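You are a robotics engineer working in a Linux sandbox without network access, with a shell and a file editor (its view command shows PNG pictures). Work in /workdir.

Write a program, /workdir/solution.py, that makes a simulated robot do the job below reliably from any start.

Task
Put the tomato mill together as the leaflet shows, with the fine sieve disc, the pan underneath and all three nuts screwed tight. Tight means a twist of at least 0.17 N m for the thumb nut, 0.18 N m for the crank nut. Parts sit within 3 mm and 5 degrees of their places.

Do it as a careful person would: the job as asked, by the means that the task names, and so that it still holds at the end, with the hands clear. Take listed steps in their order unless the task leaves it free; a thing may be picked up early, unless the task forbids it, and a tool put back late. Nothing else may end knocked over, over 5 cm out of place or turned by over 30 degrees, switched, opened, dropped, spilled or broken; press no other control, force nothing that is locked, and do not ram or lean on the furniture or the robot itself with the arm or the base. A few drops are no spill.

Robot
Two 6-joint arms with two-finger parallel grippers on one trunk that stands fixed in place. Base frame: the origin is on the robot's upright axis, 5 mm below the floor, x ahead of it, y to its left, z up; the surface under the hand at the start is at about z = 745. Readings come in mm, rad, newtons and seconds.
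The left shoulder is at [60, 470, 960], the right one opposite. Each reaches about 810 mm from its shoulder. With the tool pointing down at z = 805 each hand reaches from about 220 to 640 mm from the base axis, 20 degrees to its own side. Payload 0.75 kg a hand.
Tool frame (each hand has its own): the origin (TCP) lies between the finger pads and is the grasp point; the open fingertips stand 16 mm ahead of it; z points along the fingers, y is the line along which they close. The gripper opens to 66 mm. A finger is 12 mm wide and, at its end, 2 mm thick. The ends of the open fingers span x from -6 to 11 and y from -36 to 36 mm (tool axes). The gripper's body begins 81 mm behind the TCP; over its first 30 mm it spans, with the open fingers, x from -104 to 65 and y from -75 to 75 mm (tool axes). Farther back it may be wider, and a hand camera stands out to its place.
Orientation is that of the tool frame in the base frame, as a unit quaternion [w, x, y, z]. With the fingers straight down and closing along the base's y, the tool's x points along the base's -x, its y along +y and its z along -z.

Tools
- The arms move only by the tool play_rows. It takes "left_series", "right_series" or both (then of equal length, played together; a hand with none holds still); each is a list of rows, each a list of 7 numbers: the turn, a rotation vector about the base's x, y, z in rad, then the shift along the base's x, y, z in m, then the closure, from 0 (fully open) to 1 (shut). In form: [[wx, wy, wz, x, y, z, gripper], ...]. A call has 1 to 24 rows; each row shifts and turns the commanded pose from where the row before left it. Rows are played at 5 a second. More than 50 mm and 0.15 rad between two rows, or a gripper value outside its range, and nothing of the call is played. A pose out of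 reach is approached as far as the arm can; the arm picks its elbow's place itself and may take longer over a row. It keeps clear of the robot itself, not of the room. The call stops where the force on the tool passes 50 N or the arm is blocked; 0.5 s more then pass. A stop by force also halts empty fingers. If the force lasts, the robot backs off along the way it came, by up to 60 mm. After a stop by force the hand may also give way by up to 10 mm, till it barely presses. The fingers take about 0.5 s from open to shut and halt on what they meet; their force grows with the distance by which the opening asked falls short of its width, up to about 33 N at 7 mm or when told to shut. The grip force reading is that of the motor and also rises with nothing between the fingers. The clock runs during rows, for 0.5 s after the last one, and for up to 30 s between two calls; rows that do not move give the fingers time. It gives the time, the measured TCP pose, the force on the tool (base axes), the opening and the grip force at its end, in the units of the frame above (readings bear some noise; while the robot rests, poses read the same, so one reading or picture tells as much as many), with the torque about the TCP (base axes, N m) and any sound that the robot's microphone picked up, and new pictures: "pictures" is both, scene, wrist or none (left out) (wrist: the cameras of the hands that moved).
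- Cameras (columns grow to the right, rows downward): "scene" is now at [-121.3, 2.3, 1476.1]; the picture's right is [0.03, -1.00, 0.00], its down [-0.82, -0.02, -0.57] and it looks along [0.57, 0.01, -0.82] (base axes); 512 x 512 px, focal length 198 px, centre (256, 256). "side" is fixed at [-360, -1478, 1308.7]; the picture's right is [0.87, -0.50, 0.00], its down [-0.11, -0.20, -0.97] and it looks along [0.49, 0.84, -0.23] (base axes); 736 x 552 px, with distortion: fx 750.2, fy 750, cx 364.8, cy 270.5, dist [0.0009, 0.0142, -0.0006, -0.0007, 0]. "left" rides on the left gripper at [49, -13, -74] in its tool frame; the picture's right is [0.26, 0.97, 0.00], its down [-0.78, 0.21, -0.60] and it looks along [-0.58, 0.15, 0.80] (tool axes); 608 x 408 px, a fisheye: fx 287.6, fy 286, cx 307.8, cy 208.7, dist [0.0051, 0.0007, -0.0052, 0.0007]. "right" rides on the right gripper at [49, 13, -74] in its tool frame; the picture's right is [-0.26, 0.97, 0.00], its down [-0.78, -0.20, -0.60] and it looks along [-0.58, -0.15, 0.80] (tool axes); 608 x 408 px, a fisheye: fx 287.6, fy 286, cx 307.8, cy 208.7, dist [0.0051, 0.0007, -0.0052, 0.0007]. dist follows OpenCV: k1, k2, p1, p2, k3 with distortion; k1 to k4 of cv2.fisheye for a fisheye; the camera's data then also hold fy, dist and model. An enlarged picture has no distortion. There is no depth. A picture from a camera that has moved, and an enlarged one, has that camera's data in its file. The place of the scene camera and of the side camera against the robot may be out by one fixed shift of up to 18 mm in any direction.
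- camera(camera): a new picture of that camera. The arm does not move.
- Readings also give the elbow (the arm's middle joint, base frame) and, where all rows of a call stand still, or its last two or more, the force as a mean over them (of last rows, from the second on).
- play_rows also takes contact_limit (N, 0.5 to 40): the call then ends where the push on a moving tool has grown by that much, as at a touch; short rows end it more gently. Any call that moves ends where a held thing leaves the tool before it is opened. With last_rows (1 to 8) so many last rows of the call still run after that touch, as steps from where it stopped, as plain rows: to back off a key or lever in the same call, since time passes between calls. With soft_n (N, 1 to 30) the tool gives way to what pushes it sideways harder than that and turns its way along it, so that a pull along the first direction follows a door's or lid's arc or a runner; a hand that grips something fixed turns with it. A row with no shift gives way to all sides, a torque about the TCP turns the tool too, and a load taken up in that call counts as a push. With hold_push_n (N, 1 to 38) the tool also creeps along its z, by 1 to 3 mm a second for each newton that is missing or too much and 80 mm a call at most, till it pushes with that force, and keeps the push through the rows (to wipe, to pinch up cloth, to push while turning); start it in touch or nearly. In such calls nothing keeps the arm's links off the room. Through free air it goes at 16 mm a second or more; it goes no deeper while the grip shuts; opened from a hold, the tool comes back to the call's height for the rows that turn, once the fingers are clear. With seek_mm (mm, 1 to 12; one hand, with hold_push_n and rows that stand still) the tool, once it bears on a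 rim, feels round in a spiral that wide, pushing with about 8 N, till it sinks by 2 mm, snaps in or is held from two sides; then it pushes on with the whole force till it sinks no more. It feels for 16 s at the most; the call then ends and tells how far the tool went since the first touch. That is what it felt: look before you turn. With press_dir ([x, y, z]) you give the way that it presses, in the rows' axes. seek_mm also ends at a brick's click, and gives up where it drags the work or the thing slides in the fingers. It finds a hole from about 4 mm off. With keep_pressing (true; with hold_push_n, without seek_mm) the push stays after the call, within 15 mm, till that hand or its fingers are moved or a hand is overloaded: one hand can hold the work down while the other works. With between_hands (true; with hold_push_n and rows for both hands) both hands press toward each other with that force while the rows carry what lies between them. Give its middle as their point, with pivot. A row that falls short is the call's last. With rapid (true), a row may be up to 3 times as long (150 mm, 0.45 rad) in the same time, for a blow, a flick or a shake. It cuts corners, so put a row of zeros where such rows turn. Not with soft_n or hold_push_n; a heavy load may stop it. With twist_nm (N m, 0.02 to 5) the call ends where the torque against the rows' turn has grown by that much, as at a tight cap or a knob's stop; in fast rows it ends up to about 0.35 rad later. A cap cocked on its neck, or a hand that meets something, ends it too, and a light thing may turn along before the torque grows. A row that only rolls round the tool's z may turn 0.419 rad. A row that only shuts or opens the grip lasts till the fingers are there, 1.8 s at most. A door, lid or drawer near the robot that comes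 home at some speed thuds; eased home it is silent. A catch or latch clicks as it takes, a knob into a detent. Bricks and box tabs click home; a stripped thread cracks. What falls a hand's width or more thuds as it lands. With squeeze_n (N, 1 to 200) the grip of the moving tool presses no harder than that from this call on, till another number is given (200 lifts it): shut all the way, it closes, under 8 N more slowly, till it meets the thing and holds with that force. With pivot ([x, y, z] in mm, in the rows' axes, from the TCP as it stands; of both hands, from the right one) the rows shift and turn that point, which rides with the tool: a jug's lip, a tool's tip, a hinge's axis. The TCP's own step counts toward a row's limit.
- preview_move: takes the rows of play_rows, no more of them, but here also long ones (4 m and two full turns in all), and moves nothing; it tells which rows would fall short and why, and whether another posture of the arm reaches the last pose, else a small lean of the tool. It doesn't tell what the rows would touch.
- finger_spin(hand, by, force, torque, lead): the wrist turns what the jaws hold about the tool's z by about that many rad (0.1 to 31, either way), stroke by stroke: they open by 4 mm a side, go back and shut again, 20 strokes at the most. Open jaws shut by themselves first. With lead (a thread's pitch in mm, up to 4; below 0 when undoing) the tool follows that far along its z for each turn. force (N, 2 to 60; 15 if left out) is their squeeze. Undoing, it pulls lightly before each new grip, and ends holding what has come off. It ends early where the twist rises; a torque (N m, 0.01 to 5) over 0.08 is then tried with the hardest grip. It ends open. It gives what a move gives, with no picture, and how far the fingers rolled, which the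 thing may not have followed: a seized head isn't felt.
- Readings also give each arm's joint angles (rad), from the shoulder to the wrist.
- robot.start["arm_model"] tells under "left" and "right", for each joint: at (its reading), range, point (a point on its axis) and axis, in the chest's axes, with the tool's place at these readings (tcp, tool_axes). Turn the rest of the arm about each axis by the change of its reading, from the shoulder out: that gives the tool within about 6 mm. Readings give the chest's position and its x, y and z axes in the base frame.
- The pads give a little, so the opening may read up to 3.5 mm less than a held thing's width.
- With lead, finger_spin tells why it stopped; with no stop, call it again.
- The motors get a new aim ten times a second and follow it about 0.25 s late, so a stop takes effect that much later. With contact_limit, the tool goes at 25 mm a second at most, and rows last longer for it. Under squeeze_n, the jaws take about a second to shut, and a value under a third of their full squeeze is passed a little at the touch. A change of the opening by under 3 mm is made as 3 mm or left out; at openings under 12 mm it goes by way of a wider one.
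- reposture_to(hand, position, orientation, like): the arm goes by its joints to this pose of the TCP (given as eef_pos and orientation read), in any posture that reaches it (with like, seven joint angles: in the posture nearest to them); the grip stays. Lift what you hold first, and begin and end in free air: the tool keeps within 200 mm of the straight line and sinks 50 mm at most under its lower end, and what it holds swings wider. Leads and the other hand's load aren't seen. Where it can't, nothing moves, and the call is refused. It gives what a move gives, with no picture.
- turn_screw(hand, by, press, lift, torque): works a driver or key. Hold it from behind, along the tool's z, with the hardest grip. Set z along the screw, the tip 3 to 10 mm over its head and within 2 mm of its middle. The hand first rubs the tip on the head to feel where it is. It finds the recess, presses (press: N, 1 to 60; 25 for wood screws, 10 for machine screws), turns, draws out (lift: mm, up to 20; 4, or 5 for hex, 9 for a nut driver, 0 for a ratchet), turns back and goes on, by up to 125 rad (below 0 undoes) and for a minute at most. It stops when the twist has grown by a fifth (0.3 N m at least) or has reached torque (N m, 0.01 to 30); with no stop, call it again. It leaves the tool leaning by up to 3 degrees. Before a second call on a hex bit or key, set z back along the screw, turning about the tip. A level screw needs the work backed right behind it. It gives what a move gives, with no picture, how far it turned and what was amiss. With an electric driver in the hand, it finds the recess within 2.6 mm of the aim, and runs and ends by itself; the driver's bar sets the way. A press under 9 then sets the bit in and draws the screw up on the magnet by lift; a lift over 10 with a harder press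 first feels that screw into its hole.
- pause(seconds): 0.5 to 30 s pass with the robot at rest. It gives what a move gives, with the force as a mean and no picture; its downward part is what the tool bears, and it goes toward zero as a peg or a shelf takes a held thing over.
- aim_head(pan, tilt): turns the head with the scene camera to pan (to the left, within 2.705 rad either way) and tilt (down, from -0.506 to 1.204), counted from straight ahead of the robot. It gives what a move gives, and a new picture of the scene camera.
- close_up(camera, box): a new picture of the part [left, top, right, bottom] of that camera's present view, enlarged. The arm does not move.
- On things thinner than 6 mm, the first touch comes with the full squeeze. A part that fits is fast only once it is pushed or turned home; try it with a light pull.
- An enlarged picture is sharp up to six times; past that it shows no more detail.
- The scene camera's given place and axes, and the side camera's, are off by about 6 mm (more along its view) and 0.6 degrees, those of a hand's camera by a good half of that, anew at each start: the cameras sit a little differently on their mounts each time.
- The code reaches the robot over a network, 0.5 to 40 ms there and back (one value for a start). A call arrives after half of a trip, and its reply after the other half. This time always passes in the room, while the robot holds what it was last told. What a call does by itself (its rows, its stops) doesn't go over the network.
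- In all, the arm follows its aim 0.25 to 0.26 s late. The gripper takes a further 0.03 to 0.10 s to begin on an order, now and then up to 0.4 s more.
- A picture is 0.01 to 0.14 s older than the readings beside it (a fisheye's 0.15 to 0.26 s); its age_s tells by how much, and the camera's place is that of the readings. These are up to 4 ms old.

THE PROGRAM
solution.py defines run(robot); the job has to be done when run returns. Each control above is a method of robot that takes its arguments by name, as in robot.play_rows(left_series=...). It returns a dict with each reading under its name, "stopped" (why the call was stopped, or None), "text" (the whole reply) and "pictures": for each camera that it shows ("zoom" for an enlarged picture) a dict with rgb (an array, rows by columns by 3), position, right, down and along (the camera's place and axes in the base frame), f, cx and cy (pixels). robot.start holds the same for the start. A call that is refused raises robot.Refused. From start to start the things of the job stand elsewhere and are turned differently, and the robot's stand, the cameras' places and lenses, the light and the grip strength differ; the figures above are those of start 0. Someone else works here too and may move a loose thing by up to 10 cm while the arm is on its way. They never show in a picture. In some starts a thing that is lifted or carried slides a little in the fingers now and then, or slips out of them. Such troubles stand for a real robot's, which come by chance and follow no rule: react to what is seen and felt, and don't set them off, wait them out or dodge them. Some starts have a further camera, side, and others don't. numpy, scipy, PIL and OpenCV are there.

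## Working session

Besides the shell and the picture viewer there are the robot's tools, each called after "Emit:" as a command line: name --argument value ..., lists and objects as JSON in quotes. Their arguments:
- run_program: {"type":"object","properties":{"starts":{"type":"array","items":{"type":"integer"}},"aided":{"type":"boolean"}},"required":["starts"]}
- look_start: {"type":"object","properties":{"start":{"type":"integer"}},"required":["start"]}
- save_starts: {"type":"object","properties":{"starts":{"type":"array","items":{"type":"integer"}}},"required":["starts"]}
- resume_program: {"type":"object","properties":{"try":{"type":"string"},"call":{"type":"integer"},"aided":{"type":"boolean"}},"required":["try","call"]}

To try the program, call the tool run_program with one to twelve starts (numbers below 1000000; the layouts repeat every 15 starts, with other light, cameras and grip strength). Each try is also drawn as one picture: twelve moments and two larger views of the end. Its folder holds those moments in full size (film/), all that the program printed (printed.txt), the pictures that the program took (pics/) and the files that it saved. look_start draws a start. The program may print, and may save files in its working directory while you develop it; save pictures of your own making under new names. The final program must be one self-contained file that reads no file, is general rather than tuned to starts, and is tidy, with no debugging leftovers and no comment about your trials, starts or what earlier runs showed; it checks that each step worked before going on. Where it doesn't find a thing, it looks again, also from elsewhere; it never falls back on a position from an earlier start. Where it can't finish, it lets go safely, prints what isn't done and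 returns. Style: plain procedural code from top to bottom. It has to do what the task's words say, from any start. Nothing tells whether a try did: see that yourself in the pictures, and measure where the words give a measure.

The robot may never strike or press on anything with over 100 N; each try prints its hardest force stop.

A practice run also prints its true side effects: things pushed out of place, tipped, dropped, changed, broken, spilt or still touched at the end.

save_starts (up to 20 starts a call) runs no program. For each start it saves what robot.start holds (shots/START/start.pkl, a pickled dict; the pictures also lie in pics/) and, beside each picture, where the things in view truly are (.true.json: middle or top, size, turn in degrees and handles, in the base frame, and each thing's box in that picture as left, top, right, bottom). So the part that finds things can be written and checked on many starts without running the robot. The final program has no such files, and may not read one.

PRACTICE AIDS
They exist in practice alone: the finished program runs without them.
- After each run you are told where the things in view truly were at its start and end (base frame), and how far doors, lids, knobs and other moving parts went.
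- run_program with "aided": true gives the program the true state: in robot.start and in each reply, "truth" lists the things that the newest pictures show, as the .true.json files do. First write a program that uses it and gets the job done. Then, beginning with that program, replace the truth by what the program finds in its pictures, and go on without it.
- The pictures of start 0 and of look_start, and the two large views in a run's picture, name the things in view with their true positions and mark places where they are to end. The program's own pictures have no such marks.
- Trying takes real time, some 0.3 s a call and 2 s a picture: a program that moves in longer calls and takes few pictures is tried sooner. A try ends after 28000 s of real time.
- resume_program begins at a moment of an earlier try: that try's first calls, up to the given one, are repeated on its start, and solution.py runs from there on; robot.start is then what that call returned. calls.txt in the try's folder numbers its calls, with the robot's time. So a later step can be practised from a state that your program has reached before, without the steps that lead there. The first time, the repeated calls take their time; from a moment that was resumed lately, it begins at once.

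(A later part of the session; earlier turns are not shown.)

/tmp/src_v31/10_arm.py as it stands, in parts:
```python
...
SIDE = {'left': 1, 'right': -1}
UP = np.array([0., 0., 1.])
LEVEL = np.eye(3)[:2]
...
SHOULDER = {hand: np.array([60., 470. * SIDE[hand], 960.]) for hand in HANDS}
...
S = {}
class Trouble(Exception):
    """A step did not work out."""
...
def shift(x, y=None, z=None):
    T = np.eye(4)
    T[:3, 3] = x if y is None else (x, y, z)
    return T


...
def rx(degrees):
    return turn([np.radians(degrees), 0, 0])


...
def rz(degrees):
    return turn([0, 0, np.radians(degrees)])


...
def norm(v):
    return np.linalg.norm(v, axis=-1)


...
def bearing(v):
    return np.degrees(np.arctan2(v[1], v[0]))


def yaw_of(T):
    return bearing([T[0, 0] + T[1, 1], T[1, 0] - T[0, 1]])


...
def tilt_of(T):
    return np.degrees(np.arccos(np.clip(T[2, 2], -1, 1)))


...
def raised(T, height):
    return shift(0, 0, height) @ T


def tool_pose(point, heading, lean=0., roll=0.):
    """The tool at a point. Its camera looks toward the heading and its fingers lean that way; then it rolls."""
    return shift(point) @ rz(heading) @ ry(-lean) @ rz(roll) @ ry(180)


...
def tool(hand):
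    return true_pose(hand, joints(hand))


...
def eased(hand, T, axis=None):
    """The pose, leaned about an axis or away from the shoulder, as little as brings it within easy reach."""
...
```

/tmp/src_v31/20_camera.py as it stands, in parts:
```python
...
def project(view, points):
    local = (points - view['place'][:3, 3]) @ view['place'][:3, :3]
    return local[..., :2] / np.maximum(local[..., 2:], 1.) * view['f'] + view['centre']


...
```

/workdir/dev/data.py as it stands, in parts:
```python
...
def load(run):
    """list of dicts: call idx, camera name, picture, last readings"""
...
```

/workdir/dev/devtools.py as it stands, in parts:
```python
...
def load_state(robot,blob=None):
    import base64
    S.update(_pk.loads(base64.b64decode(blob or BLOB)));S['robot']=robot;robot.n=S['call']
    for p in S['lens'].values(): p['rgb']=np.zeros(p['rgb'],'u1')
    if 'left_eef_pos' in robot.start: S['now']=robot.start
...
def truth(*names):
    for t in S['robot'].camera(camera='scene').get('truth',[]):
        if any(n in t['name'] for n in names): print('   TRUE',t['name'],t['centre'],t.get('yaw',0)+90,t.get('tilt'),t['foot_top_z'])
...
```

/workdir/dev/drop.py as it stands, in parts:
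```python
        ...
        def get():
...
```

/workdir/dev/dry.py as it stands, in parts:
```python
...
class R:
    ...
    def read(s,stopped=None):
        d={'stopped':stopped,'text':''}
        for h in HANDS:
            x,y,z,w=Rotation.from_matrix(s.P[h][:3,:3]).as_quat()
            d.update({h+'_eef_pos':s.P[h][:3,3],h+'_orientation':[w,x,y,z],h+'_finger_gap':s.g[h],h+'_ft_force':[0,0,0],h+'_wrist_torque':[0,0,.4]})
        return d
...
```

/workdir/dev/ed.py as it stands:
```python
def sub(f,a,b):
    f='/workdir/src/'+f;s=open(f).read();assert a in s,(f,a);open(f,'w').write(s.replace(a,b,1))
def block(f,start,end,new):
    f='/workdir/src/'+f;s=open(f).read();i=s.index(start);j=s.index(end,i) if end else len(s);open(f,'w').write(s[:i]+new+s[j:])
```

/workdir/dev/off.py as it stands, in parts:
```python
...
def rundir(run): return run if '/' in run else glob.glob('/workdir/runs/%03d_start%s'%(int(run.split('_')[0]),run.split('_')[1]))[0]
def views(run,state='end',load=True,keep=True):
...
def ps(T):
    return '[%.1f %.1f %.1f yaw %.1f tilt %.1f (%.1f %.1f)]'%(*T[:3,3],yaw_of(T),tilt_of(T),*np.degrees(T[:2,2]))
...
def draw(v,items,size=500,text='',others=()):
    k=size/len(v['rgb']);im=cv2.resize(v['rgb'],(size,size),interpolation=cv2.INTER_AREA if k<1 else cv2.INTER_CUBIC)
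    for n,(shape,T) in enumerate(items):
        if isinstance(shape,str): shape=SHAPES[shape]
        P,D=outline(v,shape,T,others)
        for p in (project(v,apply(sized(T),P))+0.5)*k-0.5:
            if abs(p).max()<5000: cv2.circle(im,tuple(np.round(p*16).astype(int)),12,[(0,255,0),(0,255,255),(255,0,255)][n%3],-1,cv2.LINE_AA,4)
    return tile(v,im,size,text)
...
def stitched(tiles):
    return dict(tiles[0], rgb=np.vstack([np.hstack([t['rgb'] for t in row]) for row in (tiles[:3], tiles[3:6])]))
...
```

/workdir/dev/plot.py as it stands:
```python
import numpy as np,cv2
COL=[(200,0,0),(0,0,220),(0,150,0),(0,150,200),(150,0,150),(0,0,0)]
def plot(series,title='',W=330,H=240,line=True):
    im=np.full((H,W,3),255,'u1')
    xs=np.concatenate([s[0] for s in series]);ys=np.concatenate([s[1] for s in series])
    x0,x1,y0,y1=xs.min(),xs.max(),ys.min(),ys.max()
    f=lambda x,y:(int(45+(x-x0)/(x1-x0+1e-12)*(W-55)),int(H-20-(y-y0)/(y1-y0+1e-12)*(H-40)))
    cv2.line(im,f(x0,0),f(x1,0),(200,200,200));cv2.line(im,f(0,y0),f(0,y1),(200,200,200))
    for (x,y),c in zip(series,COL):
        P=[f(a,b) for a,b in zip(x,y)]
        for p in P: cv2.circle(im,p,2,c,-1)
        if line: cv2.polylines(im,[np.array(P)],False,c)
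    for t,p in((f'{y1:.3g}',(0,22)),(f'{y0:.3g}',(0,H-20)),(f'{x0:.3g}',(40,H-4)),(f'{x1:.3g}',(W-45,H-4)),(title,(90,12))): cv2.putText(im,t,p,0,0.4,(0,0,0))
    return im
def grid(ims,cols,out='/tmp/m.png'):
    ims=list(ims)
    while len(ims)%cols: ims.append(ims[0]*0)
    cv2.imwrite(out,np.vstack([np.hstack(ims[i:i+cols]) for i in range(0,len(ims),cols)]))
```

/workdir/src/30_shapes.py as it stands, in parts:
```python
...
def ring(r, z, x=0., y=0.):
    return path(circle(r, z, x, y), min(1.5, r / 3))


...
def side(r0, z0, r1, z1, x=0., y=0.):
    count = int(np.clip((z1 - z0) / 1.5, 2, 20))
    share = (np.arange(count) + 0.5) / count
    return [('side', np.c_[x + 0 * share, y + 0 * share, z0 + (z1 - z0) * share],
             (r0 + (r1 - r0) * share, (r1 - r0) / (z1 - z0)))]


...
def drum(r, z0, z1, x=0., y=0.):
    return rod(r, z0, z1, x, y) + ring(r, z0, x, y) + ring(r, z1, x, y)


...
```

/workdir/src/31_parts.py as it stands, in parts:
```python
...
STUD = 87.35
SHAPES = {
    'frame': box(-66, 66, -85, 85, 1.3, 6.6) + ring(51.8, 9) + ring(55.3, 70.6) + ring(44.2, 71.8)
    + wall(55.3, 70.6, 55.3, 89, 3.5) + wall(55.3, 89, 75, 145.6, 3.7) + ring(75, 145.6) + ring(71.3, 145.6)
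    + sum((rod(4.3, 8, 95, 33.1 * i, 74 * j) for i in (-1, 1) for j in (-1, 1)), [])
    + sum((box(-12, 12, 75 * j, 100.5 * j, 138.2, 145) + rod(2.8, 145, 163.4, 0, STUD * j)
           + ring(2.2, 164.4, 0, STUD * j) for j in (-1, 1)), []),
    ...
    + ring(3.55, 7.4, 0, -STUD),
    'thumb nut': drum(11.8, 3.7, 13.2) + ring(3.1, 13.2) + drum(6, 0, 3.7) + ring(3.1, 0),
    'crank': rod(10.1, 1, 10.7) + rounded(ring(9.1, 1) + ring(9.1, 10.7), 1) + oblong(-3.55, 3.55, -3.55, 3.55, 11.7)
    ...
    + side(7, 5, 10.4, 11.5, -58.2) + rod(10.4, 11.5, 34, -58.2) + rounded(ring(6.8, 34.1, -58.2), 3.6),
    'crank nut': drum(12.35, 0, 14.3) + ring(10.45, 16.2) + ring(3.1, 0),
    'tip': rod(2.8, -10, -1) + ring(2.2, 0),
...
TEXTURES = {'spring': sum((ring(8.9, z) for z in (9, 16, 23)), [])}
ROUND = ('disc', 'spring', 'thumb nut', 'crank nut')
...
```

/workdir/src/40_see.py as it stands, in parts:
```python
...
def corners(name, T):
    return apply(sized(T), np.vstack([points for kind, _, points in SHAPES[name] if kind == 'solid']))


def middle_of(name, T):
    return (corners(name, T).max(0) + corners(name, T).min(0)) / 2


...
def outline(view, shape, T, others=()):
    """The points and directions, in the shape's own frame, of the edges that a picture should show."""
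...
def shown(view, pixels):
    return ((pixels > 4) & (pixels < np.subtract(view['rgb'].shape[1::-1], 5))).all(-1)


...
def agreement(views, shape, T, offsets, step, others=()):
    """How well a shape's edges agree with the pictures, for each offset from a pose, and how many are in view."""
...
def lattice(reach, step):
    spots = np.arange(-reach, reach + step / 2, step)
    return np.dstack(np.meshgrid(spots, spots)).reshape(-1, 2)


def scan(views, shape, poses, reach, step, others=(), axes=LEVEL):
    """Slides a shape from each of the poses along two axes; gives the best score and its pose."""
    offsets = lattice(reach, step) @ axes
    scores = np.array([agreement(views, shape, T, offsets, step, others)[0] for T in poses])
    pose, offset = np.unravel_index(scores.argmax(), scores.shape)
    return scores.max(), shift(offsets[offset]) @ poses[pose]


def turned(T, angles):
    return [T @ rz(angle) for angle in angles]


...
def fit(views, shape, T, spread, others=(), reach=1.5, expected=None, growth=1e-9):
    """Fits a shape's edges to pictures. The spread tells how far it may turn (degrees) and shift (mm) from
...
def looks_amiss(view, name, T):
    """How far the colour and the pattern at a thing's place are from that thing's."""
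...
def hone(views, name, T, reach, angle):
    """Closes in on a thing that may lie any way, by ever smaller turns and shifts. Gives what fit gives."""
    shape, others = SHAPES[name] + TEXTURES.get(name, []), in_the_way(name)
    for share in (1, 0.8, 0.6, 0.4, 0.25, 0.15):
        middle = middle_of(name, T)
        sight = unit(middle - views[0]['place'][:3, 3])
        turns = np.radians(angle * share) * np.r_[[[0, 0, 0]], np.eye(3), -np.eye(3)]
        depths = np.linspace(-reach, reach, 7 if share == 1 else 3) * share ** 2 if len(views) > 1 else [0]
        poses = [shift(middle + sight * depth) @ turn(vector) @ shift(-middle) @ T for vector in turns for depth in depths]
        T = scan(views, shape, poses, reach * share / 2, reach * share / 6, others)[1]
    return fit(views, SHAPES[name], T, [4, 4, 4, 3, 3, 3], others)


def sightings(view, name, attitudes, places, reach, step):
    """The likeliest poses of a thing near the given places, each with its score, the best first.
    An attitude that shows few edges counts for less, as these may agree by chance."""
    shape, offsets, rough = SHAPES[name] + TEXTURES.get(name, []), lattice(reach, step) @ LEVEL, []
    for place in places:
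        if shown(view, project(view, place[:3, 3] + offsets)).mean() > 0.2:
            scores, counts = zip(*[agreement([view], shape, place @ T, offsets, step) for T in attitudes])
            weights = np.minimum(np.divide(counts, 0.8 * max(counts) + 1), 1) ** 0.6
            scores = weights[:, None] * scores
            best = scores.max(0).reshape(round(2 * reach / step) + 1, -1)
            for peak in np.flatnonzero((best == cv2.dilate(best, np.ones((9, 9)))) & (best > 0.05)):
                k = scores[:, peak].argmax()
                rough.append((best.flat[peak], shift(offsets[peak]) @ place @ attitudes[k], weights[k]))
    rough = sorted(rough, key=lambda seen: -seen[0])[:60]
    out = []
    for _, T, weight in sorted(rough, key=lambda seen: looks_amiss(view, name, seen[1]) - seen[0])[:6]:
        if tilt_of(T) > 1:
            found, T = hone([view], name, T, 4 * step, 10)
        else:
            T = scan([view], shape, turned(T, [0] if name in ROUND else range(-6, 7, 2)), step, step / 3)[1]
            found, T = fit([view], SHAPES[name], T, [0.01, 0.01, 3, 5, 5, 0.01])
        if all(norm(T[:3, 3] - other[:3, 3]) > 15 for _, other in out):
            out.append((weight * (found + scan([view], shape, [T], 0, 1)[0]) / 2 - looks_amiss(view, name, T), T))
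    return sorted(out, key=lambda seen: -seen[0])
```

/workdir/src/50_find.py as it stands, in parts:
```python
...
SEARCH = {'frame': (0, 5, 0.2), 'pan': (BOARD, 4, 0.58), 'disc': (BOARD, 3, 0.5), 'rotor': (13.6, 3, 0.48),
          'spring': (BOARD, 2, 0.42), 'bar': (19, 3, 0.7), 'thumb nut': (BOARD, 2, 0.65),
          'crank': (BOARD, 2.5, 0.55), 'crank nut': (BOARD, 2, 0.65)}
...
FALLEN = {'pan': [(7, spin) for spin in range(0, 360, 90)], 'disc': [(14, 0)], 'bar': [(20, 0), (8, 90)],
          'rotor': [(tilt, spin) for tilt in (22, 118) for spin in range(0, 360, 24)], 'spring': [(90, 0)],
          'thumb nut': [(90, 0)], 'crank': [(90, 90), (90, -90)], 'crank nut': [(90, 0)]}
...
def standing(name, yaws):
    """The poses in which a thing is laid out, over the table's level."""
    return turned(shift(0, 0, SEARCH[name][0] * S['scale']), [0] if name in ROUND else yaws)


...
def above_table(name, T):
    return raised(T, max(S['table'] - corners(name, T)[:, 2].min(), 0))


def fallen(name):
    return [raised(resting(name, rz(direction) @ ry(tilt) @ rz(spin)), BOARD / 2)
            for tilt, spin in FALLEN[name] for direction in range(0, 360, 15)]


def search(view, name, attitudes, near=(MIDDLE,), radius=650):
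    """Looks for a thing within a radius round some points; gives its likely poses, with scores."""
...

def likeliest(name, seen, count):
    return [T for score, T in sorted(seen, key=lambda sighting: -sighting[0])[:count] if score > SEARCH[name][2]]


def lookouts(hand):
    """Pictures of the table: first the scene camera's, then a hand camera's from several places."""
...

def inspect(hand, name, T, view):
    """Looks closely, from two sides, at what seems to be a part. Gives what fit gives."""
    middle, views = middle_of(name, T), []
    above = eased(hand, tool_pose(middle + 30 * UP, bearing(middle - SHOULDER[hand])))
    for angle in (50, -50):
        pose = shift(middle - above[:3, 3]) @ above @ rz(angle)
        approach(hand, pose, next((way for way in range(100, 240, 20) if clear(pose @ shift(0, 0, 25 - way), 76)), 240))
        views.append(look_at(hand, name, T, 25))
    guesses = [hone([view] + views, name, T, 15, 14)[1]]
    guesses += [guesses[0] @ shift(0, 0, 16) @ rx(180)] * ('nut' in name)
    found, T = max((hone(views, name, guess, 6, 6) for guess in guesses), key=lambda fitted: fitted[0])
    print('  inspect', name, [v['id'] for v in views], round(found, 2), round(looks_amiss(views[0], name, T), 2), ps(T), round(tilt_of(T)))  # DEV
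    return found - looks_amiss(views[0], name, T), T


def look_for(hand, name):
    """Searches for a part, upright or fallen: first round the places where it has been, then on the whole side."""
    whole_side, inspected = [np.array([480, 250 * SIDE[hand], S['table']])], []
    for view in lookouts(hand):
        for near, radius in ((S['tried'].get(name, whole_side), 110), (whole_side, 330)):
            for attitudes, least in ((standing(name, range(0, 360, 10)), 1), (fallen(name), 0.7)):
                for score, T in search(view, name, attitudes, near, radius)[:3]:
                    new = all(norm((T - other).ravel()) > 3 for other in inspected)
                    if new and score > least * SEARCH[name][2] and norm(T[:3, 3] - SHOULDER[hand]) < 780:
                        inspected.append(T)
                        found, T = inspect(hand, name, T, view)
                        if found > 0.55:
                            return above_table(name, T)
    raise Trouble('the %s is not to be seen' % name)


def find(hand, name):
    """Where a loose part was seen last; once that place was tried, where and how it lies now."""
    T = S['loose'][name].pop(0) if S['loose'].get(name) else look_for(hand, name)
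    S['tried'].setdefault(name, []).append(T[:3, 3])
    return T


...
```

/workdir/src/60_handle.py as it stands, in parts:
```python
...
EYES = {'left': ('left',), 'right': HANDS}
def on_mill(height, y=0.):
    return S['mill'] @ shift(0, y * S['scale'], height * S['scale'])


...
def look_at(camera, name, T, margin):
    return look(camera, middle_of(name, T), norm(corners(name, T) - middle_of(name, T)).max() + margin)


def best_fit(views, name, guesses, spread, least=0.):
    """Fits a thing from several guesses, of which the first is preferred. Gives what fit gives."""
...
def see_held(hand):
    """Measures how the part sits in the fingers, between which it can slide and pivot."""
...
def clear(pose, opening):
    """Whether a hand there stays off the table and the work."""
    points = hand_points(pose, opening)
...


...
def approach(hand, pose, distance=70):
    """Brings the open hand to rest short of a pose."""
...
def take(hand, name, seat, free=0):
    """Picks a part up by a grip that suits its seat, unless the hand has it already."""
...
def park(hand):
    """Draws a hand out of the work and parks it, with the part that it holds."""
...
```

View /workdir/runs/032_start5/film.png

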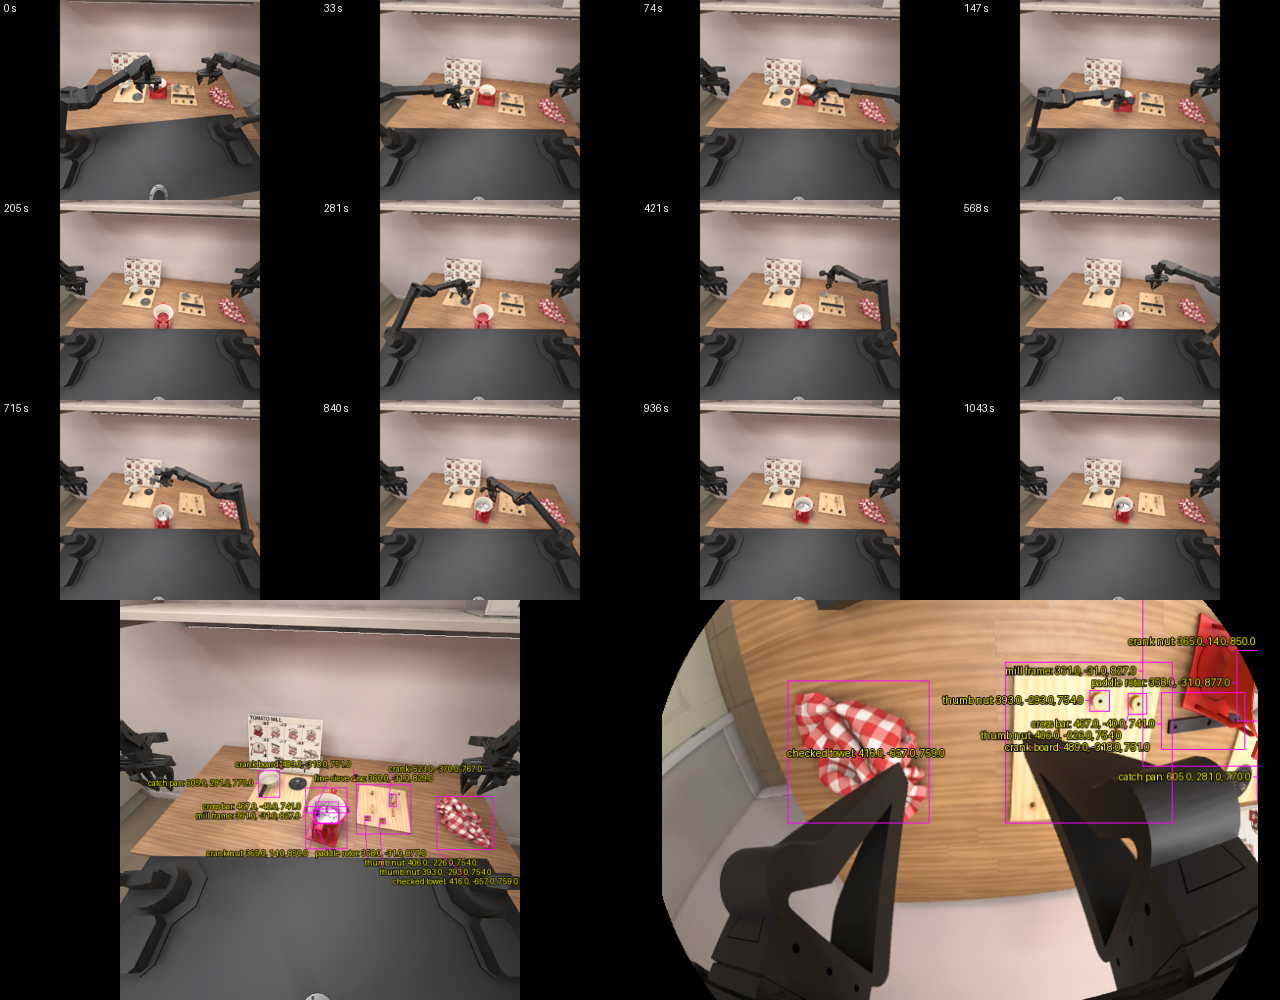

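```bash
cd /workdir
cat > /tmp/e.py <<'E'
exec(open('/workdir/dev/ed.py').read())
block('40_see.py','def sightings',None,'''def sightings(view, name, attitudes, places, reach, step):
    """The likeliest poses of a thing near the given places, each with its score, the best first.
    A pose that shows few edges counts for less, as these may agree by chance."""
    shape, offsets, rough = SHAPES[name] + TEXTURES.get(name, []), lattice(reach, step) @ LEVEL, []
    plenty = 0.8 * max(len(outline(dict(view, hands=[]), shape, places[0] @ T)[0]) for T in attitudes[::7])

    def weight(count):
        return np.minimum(np.divide(count, plenty), 1) ** 0.6

    for place in places:
        if shown(view, project(view, place[:3, 3] + offsets)).mean() > 0.2:
            scores, counts = zip(*[agreement([view], shape, place @ T, offsets, step) for T in attitudes])
            scores = weight(counts)[:, None] * scores
            best = scores.max(0).reshape(round(2 * reach / step) + 1, -1)
            for peak in np.flatnonzero((best == cv2.dilate(best, np.ones((9, 9)))) & (best > 0.05)):
                rough.append((best.flat[peak], shift(offsets[peak]) @ place @ attitudes[scores[:, peak].argmax()]))
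    rough = sorted(rough, key=lambda seen: -seen[0])[:60]
    out = []
    for _, T in sorted(rough, key=lambda seen: looks_amiss(view, name, seen[1]) - seen[0])[:10]:
        if tilt_of(T) > 1:
            found, T = hone([view], name, T, 4 * step, 10)
        else:
            T = scan([view], shape, turned(T, [0] if name in ROUND else range(-6, 7, 2)), step, step / 3)[1]
            found, T = fit([view], SHAPES[name], T, [0.01, 0.01, 3, 5, 5, 0.01])
        if all(norm(T[:3, 3] - other[:3, 3]) > 15 for _, other in out):
            scores, count = agreement([view], shape, T, np.zeros((1, 3)), 1)
            out.append((weight(count) * (found + scores[0]) / 2 - looks_amiss(view, name, T), T))
    return sorted(out, key=lambda seen: -seen[0])


''')
sub('40_see.py',"""        T = scan(views, shape, poses, reach * share / 2""","""        poses += turned(T, range(15, 360, 15) if name == 'rotor' else [])
        T = scan(views, shape, poses, reach * share / 2""")
sub('50_find.py',"for tilt in (22, 118) for spin in range(0, 360, 24)]","for tilt in (16, 25, 34, 118) for spin in range(0, 360, 45)]")
E
python3 /tmp/e.py
cat > dev/fall.py <<'E'
# usage: N=rotor fall.py RUN... : offline test of the fallen search on recorded drop cases
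exec(open('/workdir/dev/off.py').read())
import time,os
_print=print
def print(*a,**k):
    if not str(a[0]).startswith('  '): _print(*a,**k)
for r in sys.argv[1:]:
    for k,C in enumerate(pickle.load(open(rundir(r)+'/cases.pkl','rb')),1):
        name=C['name']
        if name not in os.environ['N'].split(',') or not C['true'] or not C['true']['tilt']: continue
        V=views(r,'drop%d'%k)
        for i in C['looks'][:2]:
            w=stitched(V[i:]) if V[i]['camera']=='scene' else V[i]
            for att in (standing(name,range(0,360,10)),fallen(name)):
                t0=time.time()
                seen=search(w,name,att,C['tried'],110)
                print(r,name,w['camera'],'%.0fs'%(time.time()-t0),'true tilt',C['true']['tilt'],'|',*['%s%.2f(t%d y%d)'%('*' if norm((middle_of(name,T)-C['true']['centre'])[:2])<30 else '',s,tilt_of(T),yaw_of(T)) for s,T in seen[:4]])
E
(N=rotor,spring,"thumb nut" python3 dev/fall.py 32_0 32_5 32_9 > /tmp/f1 &  N=rotor,spring,"thumb nut" python3 dev/fall.py 32_6 32_12 > /tmp/f2; wait); cat /tmp/f1 /tmp/f2
```

```text
32_0 rotor scene 2s true tilt 34 | 0.34(t0 y162) 0.32(t0 y165) 0.31(t0 y167) 0.31(t0 y165)
32_0 rotor scene 57s true tilt 34 | *0.70(t34 y-11) 0.46(t47 y43) 0.43(t33 y-83) 0.37(t23 y167)
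32_0 rotor right 2s true tilt 34 | 0.33(t0 y-15) 0.32(t0 y153) 0.29(t0 y172) 0.29(t0 y122)
32_0 rotor right 43s true tilt 34 | *0.72(t34 y-11) *0.53(t24 y-17) 0.45(t32 y-141) 0.42(t18 y78)
32_5 rotor scene 3s true tilt 18 | 0.36(t0 y166) 0.32(t0 y167) 0.28(t0 y166) 0.27(t0 y165)
32_5 rotor scene 66s true tilt 18 | *0.73(t17 y0) 0.37(t34 y-6) 0.37(t36 y-3) 0.36(t18 y159)
32_5 spring scene 0s true tilt 90 | 0.41(t0 y0) *0.40(t0 y0) 0.37(t0 y0) 0.35(t0 y0)
32_5 spring scene 2s true tilt 90 | *0.71(t100 y15) *0.56(t58 y170) 0.49(t65 y164) 0.49(t91 y61)
32_9 rotor scene 2s true tilt 22 | 0.36(t0 y178) 0.34(t0 y-177) 0.30(t0 y-178) 0.29(t0 y175)
32_9 rotor scene 42s true tilt 22 | *0.67(t22 y-9) 0.45(t50 y27) 0.41(t21 y-5) 0.39(t30 y-171)
32_9 spring scene 0s true tilt 90 | 0.39(t0 y0) *0.35(t0 y0) 0.33(t0 y0) 0.31(t0 y0)
32_9 spring scene 2s true tilt 90 | *0.69(t114 y-11) 0.62(t124 y-27) *0.59(t98 y175) 0.49(t118 y-18)
32_6 rotor scene 2s true tilt 34 | 0.32(t0 y158) 0.31(t0 y-167) 0.26(t0 y-173) 0.25(t0 y-169)
32_6 rotor scene 57s true tilt 34 | *0.70(t33 y-2) 0.41(t33 y13) 0.37(t42 y55) 0.36(t32 y-169)
32_6 rotor right 2s true tilt 34 | 0.34(t0 y-175) 0.33(t0 y-166) 0.30(t0 y-160) *0.29(t0 y47)
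32_6 rotor right 40s true tilt 34 | *0.46(t28 y-10) 0.45(t36 y18) 0.39(t19 y0) 0.38(t22 y94)
32_6 spring scene 0s true tilt 90 | 0.33(t0 y0) 0.31(t0 y0) *0.28(t0 y0) 0.26(t0 y0)
32_6 spring scene 2s true tilt 90 | *0.52(t96 y-168) 0.49(t108 y-55) 0.48(t72 y179) 0.45(t66 y144)
32_12 rotor scene 2s true tilt 25 | 0.35(t0 y177) 0.31(t0 y170) 0.29(t0 y174) 0.29(t0 y14)
32_12 rotor scene 60s true tilt 25 | *0.68(t25 y1) *0.38(t116 y-45) 0.36(t45 y38) 0.36(t8 y3)
32_12 rotor right 1s true tilt 25 | *0.46(t0 y-16) 0.29(t0 y56) 0.26(t0 y-44) 0.23(t0 y110)
32_12 rotor right 43s true tilt 25 | *0.65(t25 y1) 0.48(t43 y4) 0.42(t34 y-97) 0.40(t127 y-132)
32_12 spring scene 0s true tilt 90 | 0.40(t0 y0) *0.38(t0 y0) 0.32(t0 y0) 0.26(t0 y0)
32_12 spring scene 2s true tilt 90 | *0.75(t127 y-26) *0.54(t97 y155) 0.48(t54 y177) 0.46(t64 y142)
32_12 thumb nut scene 0s true tilt 180 | *0.76(t0 y0) 0.52(t0 y0) 0.25(t0 y0) 0.25(t0 y0)
32_12 thumb nut scene 4s true tilt 180 | *0.72(t53 y174) 0.45(t108 y11) 0.33(t81 y-111) 0.31(t82 y-94)
32_12 thumb nut scene 0s true tilt 180 | 0.59(t0 y0) 0.27(t0 y0) 0.26(t0 y0) 0.24(t0 y0)
32_12 thumb nut scene 3s true tilt 180 | 0.49(t81 y-119) 0.37(t85 y-93) 0.28(t87 y-113) 0.24(t82 y-94)
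```

```bash
cd /workdir && cat > /tmp/a.py <<'E'
exec(open('/workdir/dev/off.py').read())
import re
for r in ('32_0','32_3','32_5','32_6','32_9','32_12'):
    V=views(r,'1',load=False)
    for l in open(rundir(r)+'/out.txt'):
        m=re.match(r'\d+ +inspect (\w+ nut) \[(\d+), (\d+)\] (\S+) \S+ \[(\S+) (\S+) (\S+) yaw',l)
        if not m: continue
        name=m[1];vs=[V[int(m[2])],V[int(m[3])]]
        for v in vs: v['rgb']=cv2.imread(v['file'])[...,::-1].copy()
        T=shift(*map(float,m.groups()[4:7]))
        out=[]
        for G in (T,T@shift(0,0,16.9 if name=='thumb nut' else 15.5)@rx(180)):
            f,N=fit(vs,SHAPES[name],G,[4,4,4,3,3,3]);f2,N2=hone(vs,name,G,6,6)
            out.append('fit %.2f a %.2f z %.1f hone %.2f a %.2f t%d'%(f,scan(vs,SHAPES[name],[N],0,1)[0],corners(name,N)[:,2].min()-S['table'],f2,scan(vs,SHAPES[name],[N2],0,1)[0],tilt_of(N2)))
        print(r,name,m[2],m[4],' | '.join(out))
        if r=='32_12' and m[2]=='135': cv2.imwrite('/tmp/m.png',np.hstack([draw(v,[(name,N)],800) for v in vs]))
E
python3 /tmp/a.py
```

```text
32_0 thumb nut 132 0.81 fit 0.79 a 0.80 z 9.4 hone 0.81 a 0.81 t0 | fit 0.53 a 0.53 z 12.2 hone 0.55 a 0.54 t176
32_0 thumb nut 144 0.78 fit 0.77 a 0.80 z 9.1 hone 0.77 a 0.80 t0 | fit 0.52 a 0.53 z 11.8 hone 0.53 a 0.53 t177
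32_0 thumb nut 154 0.58 fit 0.59 a 0.80 z 8.9 hone 0.55 a 0.80 t1 | fit 0.48 a 0.52 z 11.9 hone 0.49 a 0.52 t176
32_0 thumb nut 164 0.83 fit 0.85 a 0.80 z 8.6 hone 0.82 a 0.80 t0 | fit 0.58 a 0.53 z 11.9 hone 0.57 a 0.54 t176
32_0 crank nut 190 0.9 fit 0.88 a 0.95 z 8.9 hone 0.90 a 0.95 t0 | fit 0.76 a 0.79 z 9.0 hone 0.76 a 0.79 t179
32_3 thumb nut 119 0.96 fit 0.97 a 0.77 z 8.3 hone 0.96 a 0.78 t0 | fit 0.60 a 0.50 z 11.7 hone 0.54 a 0.51 t177
32_3 thumb nut 128 0.91 fit 0.91 a 0.77 z 8.7 hone 0.92 a 0.78 t0 | fit 0.58 a 0.51 z 12.2 hone 0.53 a 0.52 t177
32_3 thumb nut 141 0.9 fit 0.92 a 0.76 z 8.2 hone 0.91 a 0.77 t0 | fit 0.58 a 0.51 z 11.8 hone 0.56 a 0.52 t178
32_3 crank nut 167 0.95 fit 0.95 a 0.93 z 8.7 hone 0.95 a 0.93 t0 | fit 0.80 a 0.78 z 8.7 hone 0.81 a 0.78 t179
32_5 crank nut 112 0.99 fit 0.99 a 0.95 z 8.4 hone 0.99 a 0.95 t0 | fit 0.84 a 0.79 z 8.4 hone 0.84 a 0.79 t179
32_6 thumb nut 187 0.87 fit 0.85 a 0.77 z 9.8 hone 0.87 a 0.76 t0 | fit 0.53 a 0.49 z 13.3 hone 0.53 a 0.50 t178
32_6 thumb nut 200 0.83 fit 0.83 a 0.76 z 10.0 hone 0.84 a 0.76 t0 | fit 0.53 a 0.50 z 13.1 hone 0.50 a 0.51 t178
32_6 crank nut 226 0.95 fit 0.94 a 0.93 z 9.4 hone 0.95 a 0.93 t0 | fit 0.81 a 0.78 z 9.4 hone 0.81 a 0.78 t179
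32_9 thumb nut 123 0.87 fit 0.91 a 0.74 z 8.8 hone 0.86 a 0.75 t0 | fit 0.57 a 0.48 z 12.2 hone 0.57 a 0.49 t178
32_9 thumb nut 136 0.86 fit 0.89 a 0.74 z 8.1 hone 0.86 a 0.74 t0 | fit 0.54 a 0.48 z 11.5 hone 0.55 a 0.49 t178
32_9 crank nut 162 0.97 fit 0.97 a 0.94 z 8.5 hone 0.96 a 0.94 t0 | fit 0.83 a 0.78 z 8.5 hone 0.83 a 0.78 t179
32_12 thumb nut 122 0.9 fit 0.90 a 0.80 z 8.0 hone 0.87 a 0.80 t0 | fit 0.54 a 0.53 z 11.2 hone 0.55 a 0.53 t178
32_12 thumb nut 135 0.81 fit 0.80 a 0.75 z 3.1 hone 0.80 a 0.76 t0 | fit 0.65 a 0.68 z 6.2 hone 0.52 a 0.69 t171
32_12 crank nut 170 0.97 fit 0.96 a 0.93 z 8.1 hone 0.97 a 0.93 t0 | fit 0.83 a 0.78 z 8.1 hone 0.83 a 0.78 t179
```

View /tmp/m.png

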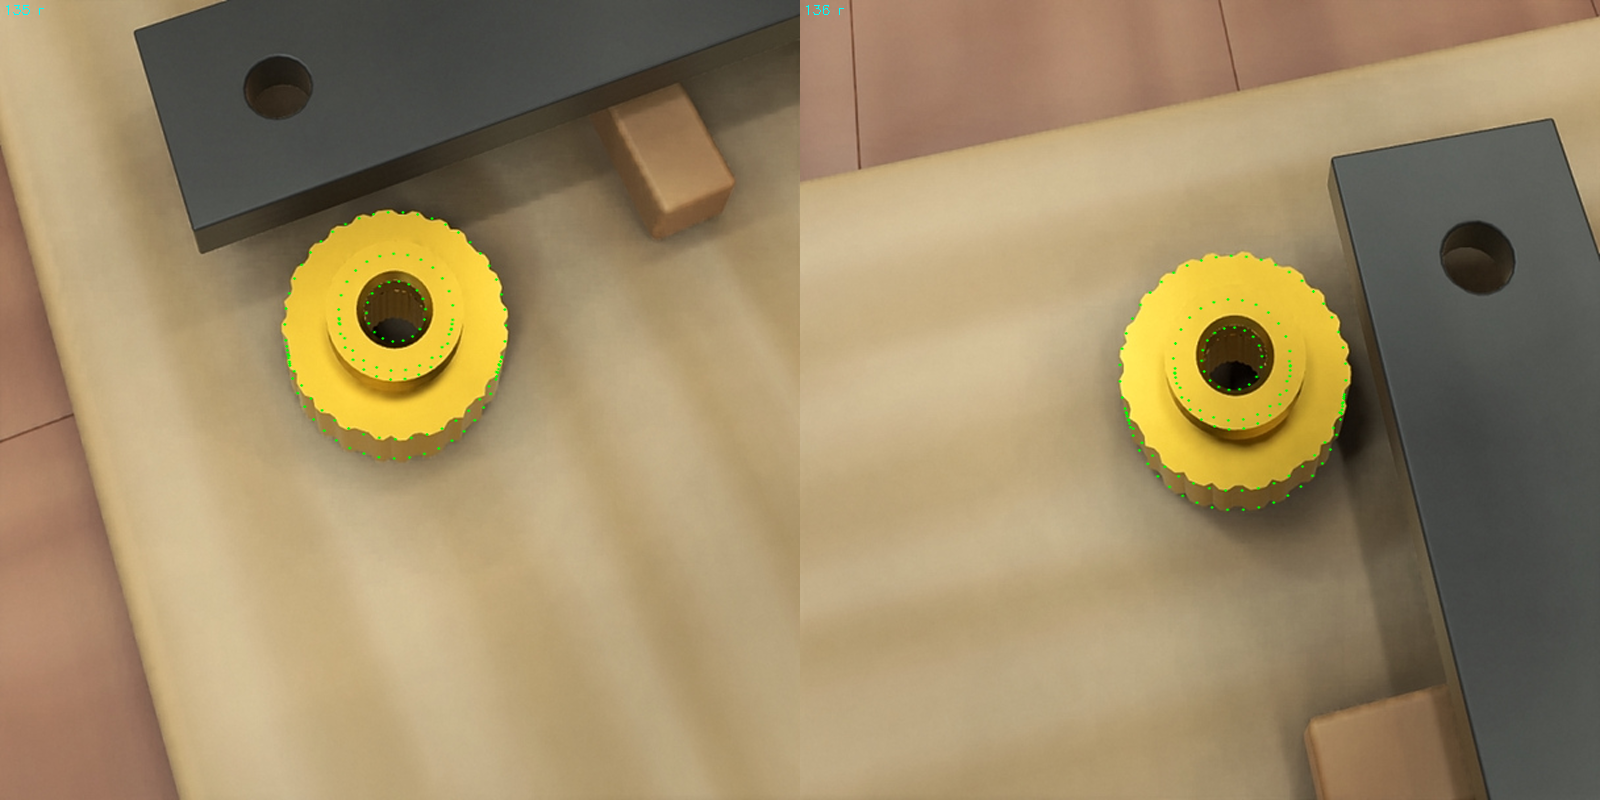

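```bash
cd /workdir && cat > /tmp/a.py <<'E'
exec(open('/workdir/dev/off.py').read())
V=views('32_12','1');vs=V[135:139];up=V[122:126]
def model(R,rc,h,ch): return drum(R,h,13.2)+ring(3.1,13.2)+drum(rc,0,h)+ring(ch,0)
T0=shift(488.4,-102.8,750.1)@shift(0,0,17.5)@rx(180)
for R in (11.8,11.65):
  for rc in (6.7,6.85,7.0):
    for h in (3.7,4.2,4.7,5.2):
        sh=model(R,rc,h,3.7)
        f,N=fit(vs,sh,T0,[.3,.3,4,3,3,3]);f2,N2=fit(up,sh,shift(447,-186.4,755),[.3,.3,4,3,3,3])
        print(R,rc,h,'%.2f %.2f'%(f,scan(vs,sh,[N],0,.3)[0]),[round(fit([v],sh,N,[.3,.3,4,3,3,3])[0],2) for v in vs],round(N[2,3]-13.2*S['scale']-S['table'],1),'up %.2f %.2f'%(f2,scan(up,sh,[N2],0,.3)[0]))
sh=model(11.8,6.85,4.2,3.7)
cv2.imwrite('/tmp/m.png',np.hstack([draw(v,[(sh,fit([v],sh,N,[.3,.3,4,3,3,3])[1])],800) for v in vs[2:]]))
E
python3 /tmp/a.py | sed 's/np.float64//g'
```

```text
11.8 6.7 3.7 0.64 0.58 [(0.73), (0.67), (0.72), (0.69)] 7.8 up 0.81 0.74
11.8 6.7 4.2 0.64 0.57 [(0.75), (0.68), (0.73), (0.78)] 8.0 up 0.79 0.73
11.8 6.7 4.7 0.63 0.55 [(0.74), (0.71), (0.71), (0.8)] 8.2 up 0.79 0.71
11.8 6.7 5.2 0.62 0.54 [(0.72), (0.71), (0.67), (0.74)] 8.4 up 0.77 0.70
11.8 6.85 3.7 0.65 0.60 [(0.8), (0.76), (0.78), (0.79)] 8.0 up 0.81 0.74
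11.8 6.85 4.2 0.65 0.59 [(0.77), (0.78), (0.76), (0.84)] 8.1 up 0.79 0.73
11.8 6.85 4.7 0.66 0.57 [(0.76), (0.77), (0.74), (0.82)] 8.2 up 0.79 0.71
11.8 6.85 5.2 0.65 0.57 [(0.78), (0.77), (0.71), (0.76)] 8.3 up 0.77 0.70
11.8 7.0 3.7 0.67 0.63 [(0.86), (0.78), (0.81), (0.9)] 8.0 up 0.81 0.74
11.8 7.0 4.2 0.67 0.62 [(0.86), (0.82), (0.82), (0.89)] 8.1 up 0.79 0.73
11.8 7.0 4.7 0.67 0.60 [(0.82), (0.82), (0.78), (0.84)] 8.2 up 0.79 0.71
11.8 7.0 5.2 0.68 0.59 [(0.77), (0.79), (0.75), (0.77)] 8.3 up 0.77 0.70
11.65 6.7 3.7 0.61 0.56 [(0.76), (0.77), (0.73), (0.78)] 8.0 up 0.74 0.70
11.65 6.7 4.2 0.61 0.55 [(0.77), (0.76), (0.73), (0.82)] 8.2 up 0.74 0.69
11.65 6.7 4.7 0.60 0.53 [(0.76), (0.74), (0.74), (0.79)] 8.3 up 0.73 0.68
11.65 6.7 5.2 0.58 0.52 [(0.75), (0.74), (0.7), (0.76)] 8.5 up 0.71 0.66
11.65 6.85 3.7 0.63 0.58 [(0.86), (0.81), (0.83), (0.89)] 8.1 up 0.74 0.70
11.65 6.85 4.2 0.63 0.57 [(0.83), (0.84), (0.83), (0.86)] 8.2 up 0.74 0.69
11.65 6.85 4.7 0.61 0.56 [(0.79), (0.83), (0.76), (0.81)] 8.3 up 0.73 0.68
11.65 6.85 5.2 0.59 0.54 [(0.76), (0.79), (0.72), (0.75)] 8.5 up 0.71 0.66
11.65 7.0 3.7 0.65 0.60 [(0.87), (0.85), (0.86), (0.91)] 8.1 up 0.74 0.70
11.65 7.0 4.2 0.64 0.59 [(0.86), (0.84), (0.85), (0.89)] 8.2 up 0.74 0.69
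11.65 7.0 4.7 0.64 0.58 [(0.84), (0.83), (0.81), (0.84)] 8.3 up 0.73 0.68
11.65 7.0 5.2 0.63 0.57 [(0.8), (0.83), (0.77), (0.78)] 8.5 up 0.71 0.66
```

View /tmp/m.png

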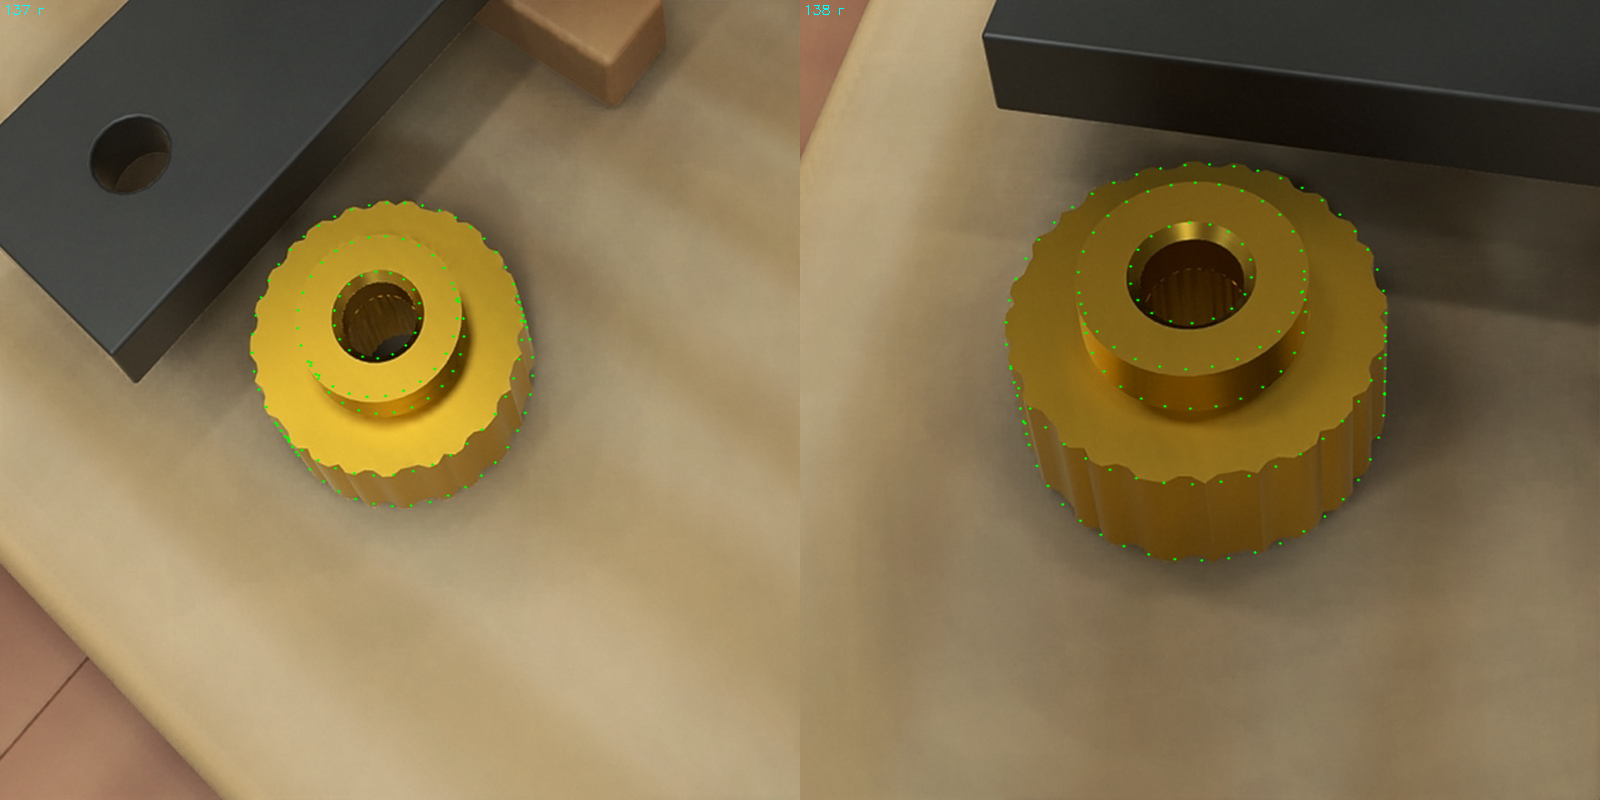

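```bash
cd /workdir && cat > /tmp/e.py <<'E'
exec(open('/workdir/dev/ed.py').read())
sub('31_parts.py',"drum(11.8, 3.7, 13.2) + ring(3.1, 13.2) + drum(6, 0, 3.7) + ring(3.1, 0)","drum(11.8, 3.7, 13.2) + ring(3.1, 13.2) + drum(7.1, 0, 3.7) + ring(3.95, 0)")
sub('31_parts.py',"ring(10.45, 16.2) + ring(3.1, 0)","ring(10.45, 16.2) + ring(3.95, 0)")
block('50_find.py','def inspect','def find(','''def inspect(hand, name, T, view):
    """Looks closely, from two sides, at what seems to be a part. Gives what fit gives."""
    middle, views = middle_of(name, T), []
    pose = raised(eased(hand, tool_pose(middle + 30 * UP, bearing(middle - SHOULDER[hand]))), -30)
    distance = next((way for way in range(100, 240, 20)
                     if all(clear(P, 76) for P in turned(pose @ shift(0, 0, 25 - way), range(-50, 51, 25)))), 240)
    for angle in (50, -50):
        approach(hand, pose @ rz(angle), distance)
        views.append(look_at(hand, name, T, 25))
    guesses = [hone([view] + views, name, T, 15, 14)[1]]
    guesses += [guesses[0] @ shift(0, 0, 16.5) @ rx(180)] * ('nut' in name)
    guesses += [hone(views, name, guess, 6, 6)[1] for guess in guesses]
    found, T = best_fit(views, name, guesses, [4, 4, 4, 3, 3, 3])
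    print('  inspect', name, [v['id'] for v in views], round(found, 2), round(looks_amiss(views[0], name, T), 2), ps(T), round(tilt_of(T)))  # DEV
    return found - looks_amiss(views[0], name, T), T


def look_for(hand, name):
    """Searches for a part, upright or fallen: first round the places where it has been, then on the whole side."""
    whole_side, inspected = [np.array([480, 250 * SIDE[hand], S['table']])], []
    for view in lookouts(hand):
        for near, radius in ((S['tried'].get(name, whole_side), 110), (whole_side, 330)):
            for attitudes in (standing(name, range(0, 360, 10)), fallen(name)):
                for T in likeliest(name, search(view, name, attitudes, near, radius), 3, 0.9):
                    new = all(norm((T - other).ravel()) > 3 for other in inspected)
                    if new and norm(T[:3, 3] - SHOULDER[hand]) < 790 and norm((T - S['mill'])[:2, 3]) > 70:
                        inspected.append(T)
                        found, T = inspect(hand, name, T, view)
                        if found > 0.55:
                            return above_table(name, T)
    raise Trouble('the %s is not to be seen' % name)


''')
sub('50_find.py','''def likeliest(name, seen, count):
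    return [T for score, T in sorted(seen, key=lambda sighting: -sighting[0])[:count] if score > SEARCH[name][2]]''','''def likeliest(name, seen, count, share=1.):
    return [T for score, T in seen[:count] if score > share * SEARCH[name][2]]''')
E
python3 /tmp/e.py
cat > /tmp/a.py <<'E'
exec(open('/workdir/dev/off.py').read())
V=views('32_12','1');vs=V[135:137]
T=shift(488.4,-102.8,750.1);G=[T,T@shift(0,0,16.5)@rx(180)]
G+=[hone(vs,'thumb nut',g,6,6)[1] for g in G]
best_fit(vs,'thumb nut',G,[4,4,4,3,3,3])
print([scan(vs,SHAPES['thumb nut'],[fit(vs,SHAPES['thumb nut'],g,[4,4,4,3,3,3])[1]],0,.5)[0] for g in G])
E
python3 /tmp/a.py
```

```text
  see thumb nut [135, 136] 0.80 0.82 0.81 0.80 [488.6 -103.0 750.0 yaw 0.1 tilt 0.7 (-0.5 0.6)]
[np.float32(0.7172173), np.float32(0.72668135), np.float32(0.7396621), np.float32(0.7354904)]
```

```bash
cd /workdir && cat > /tmp/e.py <<'E'
exec(open('/workdir/dev/ed.py').read())
sub('50_find.py','''    guesses += [hone(views, name, guess, 6, 6)[1] for guess in guesses]
    found, T = best_fit(views, name, guesses, [4, 4, 4, 3, 3, 3])
''','''    fits = [best_fit(views, name, [guess, hone(views, name, guess, 6, 6)[1]], [4, 4, 4, 3, 3, 3]) for guess in guesses]
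    found, T = max(fits, key=lambda fitted: fitted[0] + tilt_of(fitted[1]) / 2200)
''')
sub('50_find.py','''    """Looks closely, from two sides, at what seems to be a part. Gives what fit gives."""''','''    """Looks closely, from two sides, at what seems to be a part. Gives what fit gives.
    A nut that is upside down shows most edges of an upright one too, so in doubt it counts as upside down."""''')
E
python3 /tmp/e.py
cat > /tmp/m.py <<'E'
def main(robot):
    load_state(robot)
    name,hand='thumb nut','right'
    S['loose'][name]=[]
    for a in range(5):
        try:
            take(hand,name,on_mill(164.4,STUD));break
        except Trouble as e:
            print('trouble',e);park(hand);truth(name)
    truth(name)
    EYES[hand]=(hand,);see_held(hand)
    print(ps(tool(hand)@S['held'][hand]))
E
dev/res.sh 32_12 drop6 /tmp/m.py
```

```text
/workdir/runs/032_start12/state_drop6.pkl call 546
```

Emit:
resume_program --try "032_start12" --call 546 --aided true

```text
start 12: the program crashed; ended at 1280 s after 122 calls; force stops 0; side effects: none; picture: runs/033_start12/film.png
truly, at the start (base frame, mm): mill frame middle [637.0, 63.0, 833.0], turned -92.0 degrees; catch pan middle [625.0, 417.0, 780.0], turned -94.0 degrees; fine sieve disc middle [526.0, 277.0, 767.0], turned -94.0 degrees; paddle rotor middle [614.0, -142.0, 814.0], turned -92.0 degrees; coil spring middle [634.0, -280.0, 775.0], turned -92.0 degrees; cross bar middle [509.0, -192.0, 771.0], turned -92.0 degrees; crank middle [586.0, -239.0, 777.0], turned -92.0 degrees; thumb nut middle [448.0, -116.0, 764.0], turned -92.0 degrees; thumb nut middle [446.0, -185.0, 764.0], turned -92.0 degrees; crank nut middle [443.0, -258.0, 766.0], turned -92.0 degrees; crank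 board middle [544.0, -193.0, 762.0], turned -92.0 degrees
truly, at the end (base frame, mm): mill frame middle [290.0, -28.0, 833.0], turned -175.0 degrees; catch pan middle [625.0, 417.0, 780.0], turned -94.0 degrees; fine sieve disc middle [290.0, -28.0, 835.0], turned -145.0 degrees; paddle rotor middle [291.0, -28.0, 882.0], turned -85.0 degrees; coil spring middle [280.0, -49.0, 840.0], turned 76.0 degrees; cross bar middle [507.0, -192.0, 771.0], turned -94.0 degrees; crank middle [624.0, -247.0, 777.0], turned -84.0 degrees; thumb nut middle [487.0, -104.0, 764.0], turned -53.0 degrees; thumb nut middle [303.0, -66.0, 845.0], turned 139.0 degrees; crank nut middle [441.0, -258.0, 766.0], turned -92.0 degrees; checked towel middle [507.0, -529.0, 770.0], its own corners [[479.0, -520.0, 749.0], [605.0, -481.0, 749.0], [608.0, -571.0, 749.0], [357.0, -619.0, 749.0]], 23% lying open
trouble the thumb nut cannot be taken as it lies
trouble the thumb nut cannot be taken as it lies
trouble the thumb nut cannot be taken as it lies
trouble the thumb nut cannot be taken as it lies
trouble the thumb nut cannot be taken as it lies
real 246 cpu 60
Traceback (most recent call last):
  File "solution.py", line 1794, in run
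    main(R)
    ~~~~^^^
  File "solution.py", line 1767, in main
    EYES[hand]=(hand,);see_held(hand)
                       ~~~~~~~~^^^^^^
  File "solution.py", line 1076, in see_held
    name, T = S['holding'][hand], tool(hand) @ S['held'][hand]
                                               ~~~~~~~~~^^^^^^
KeyError: 'right'
```

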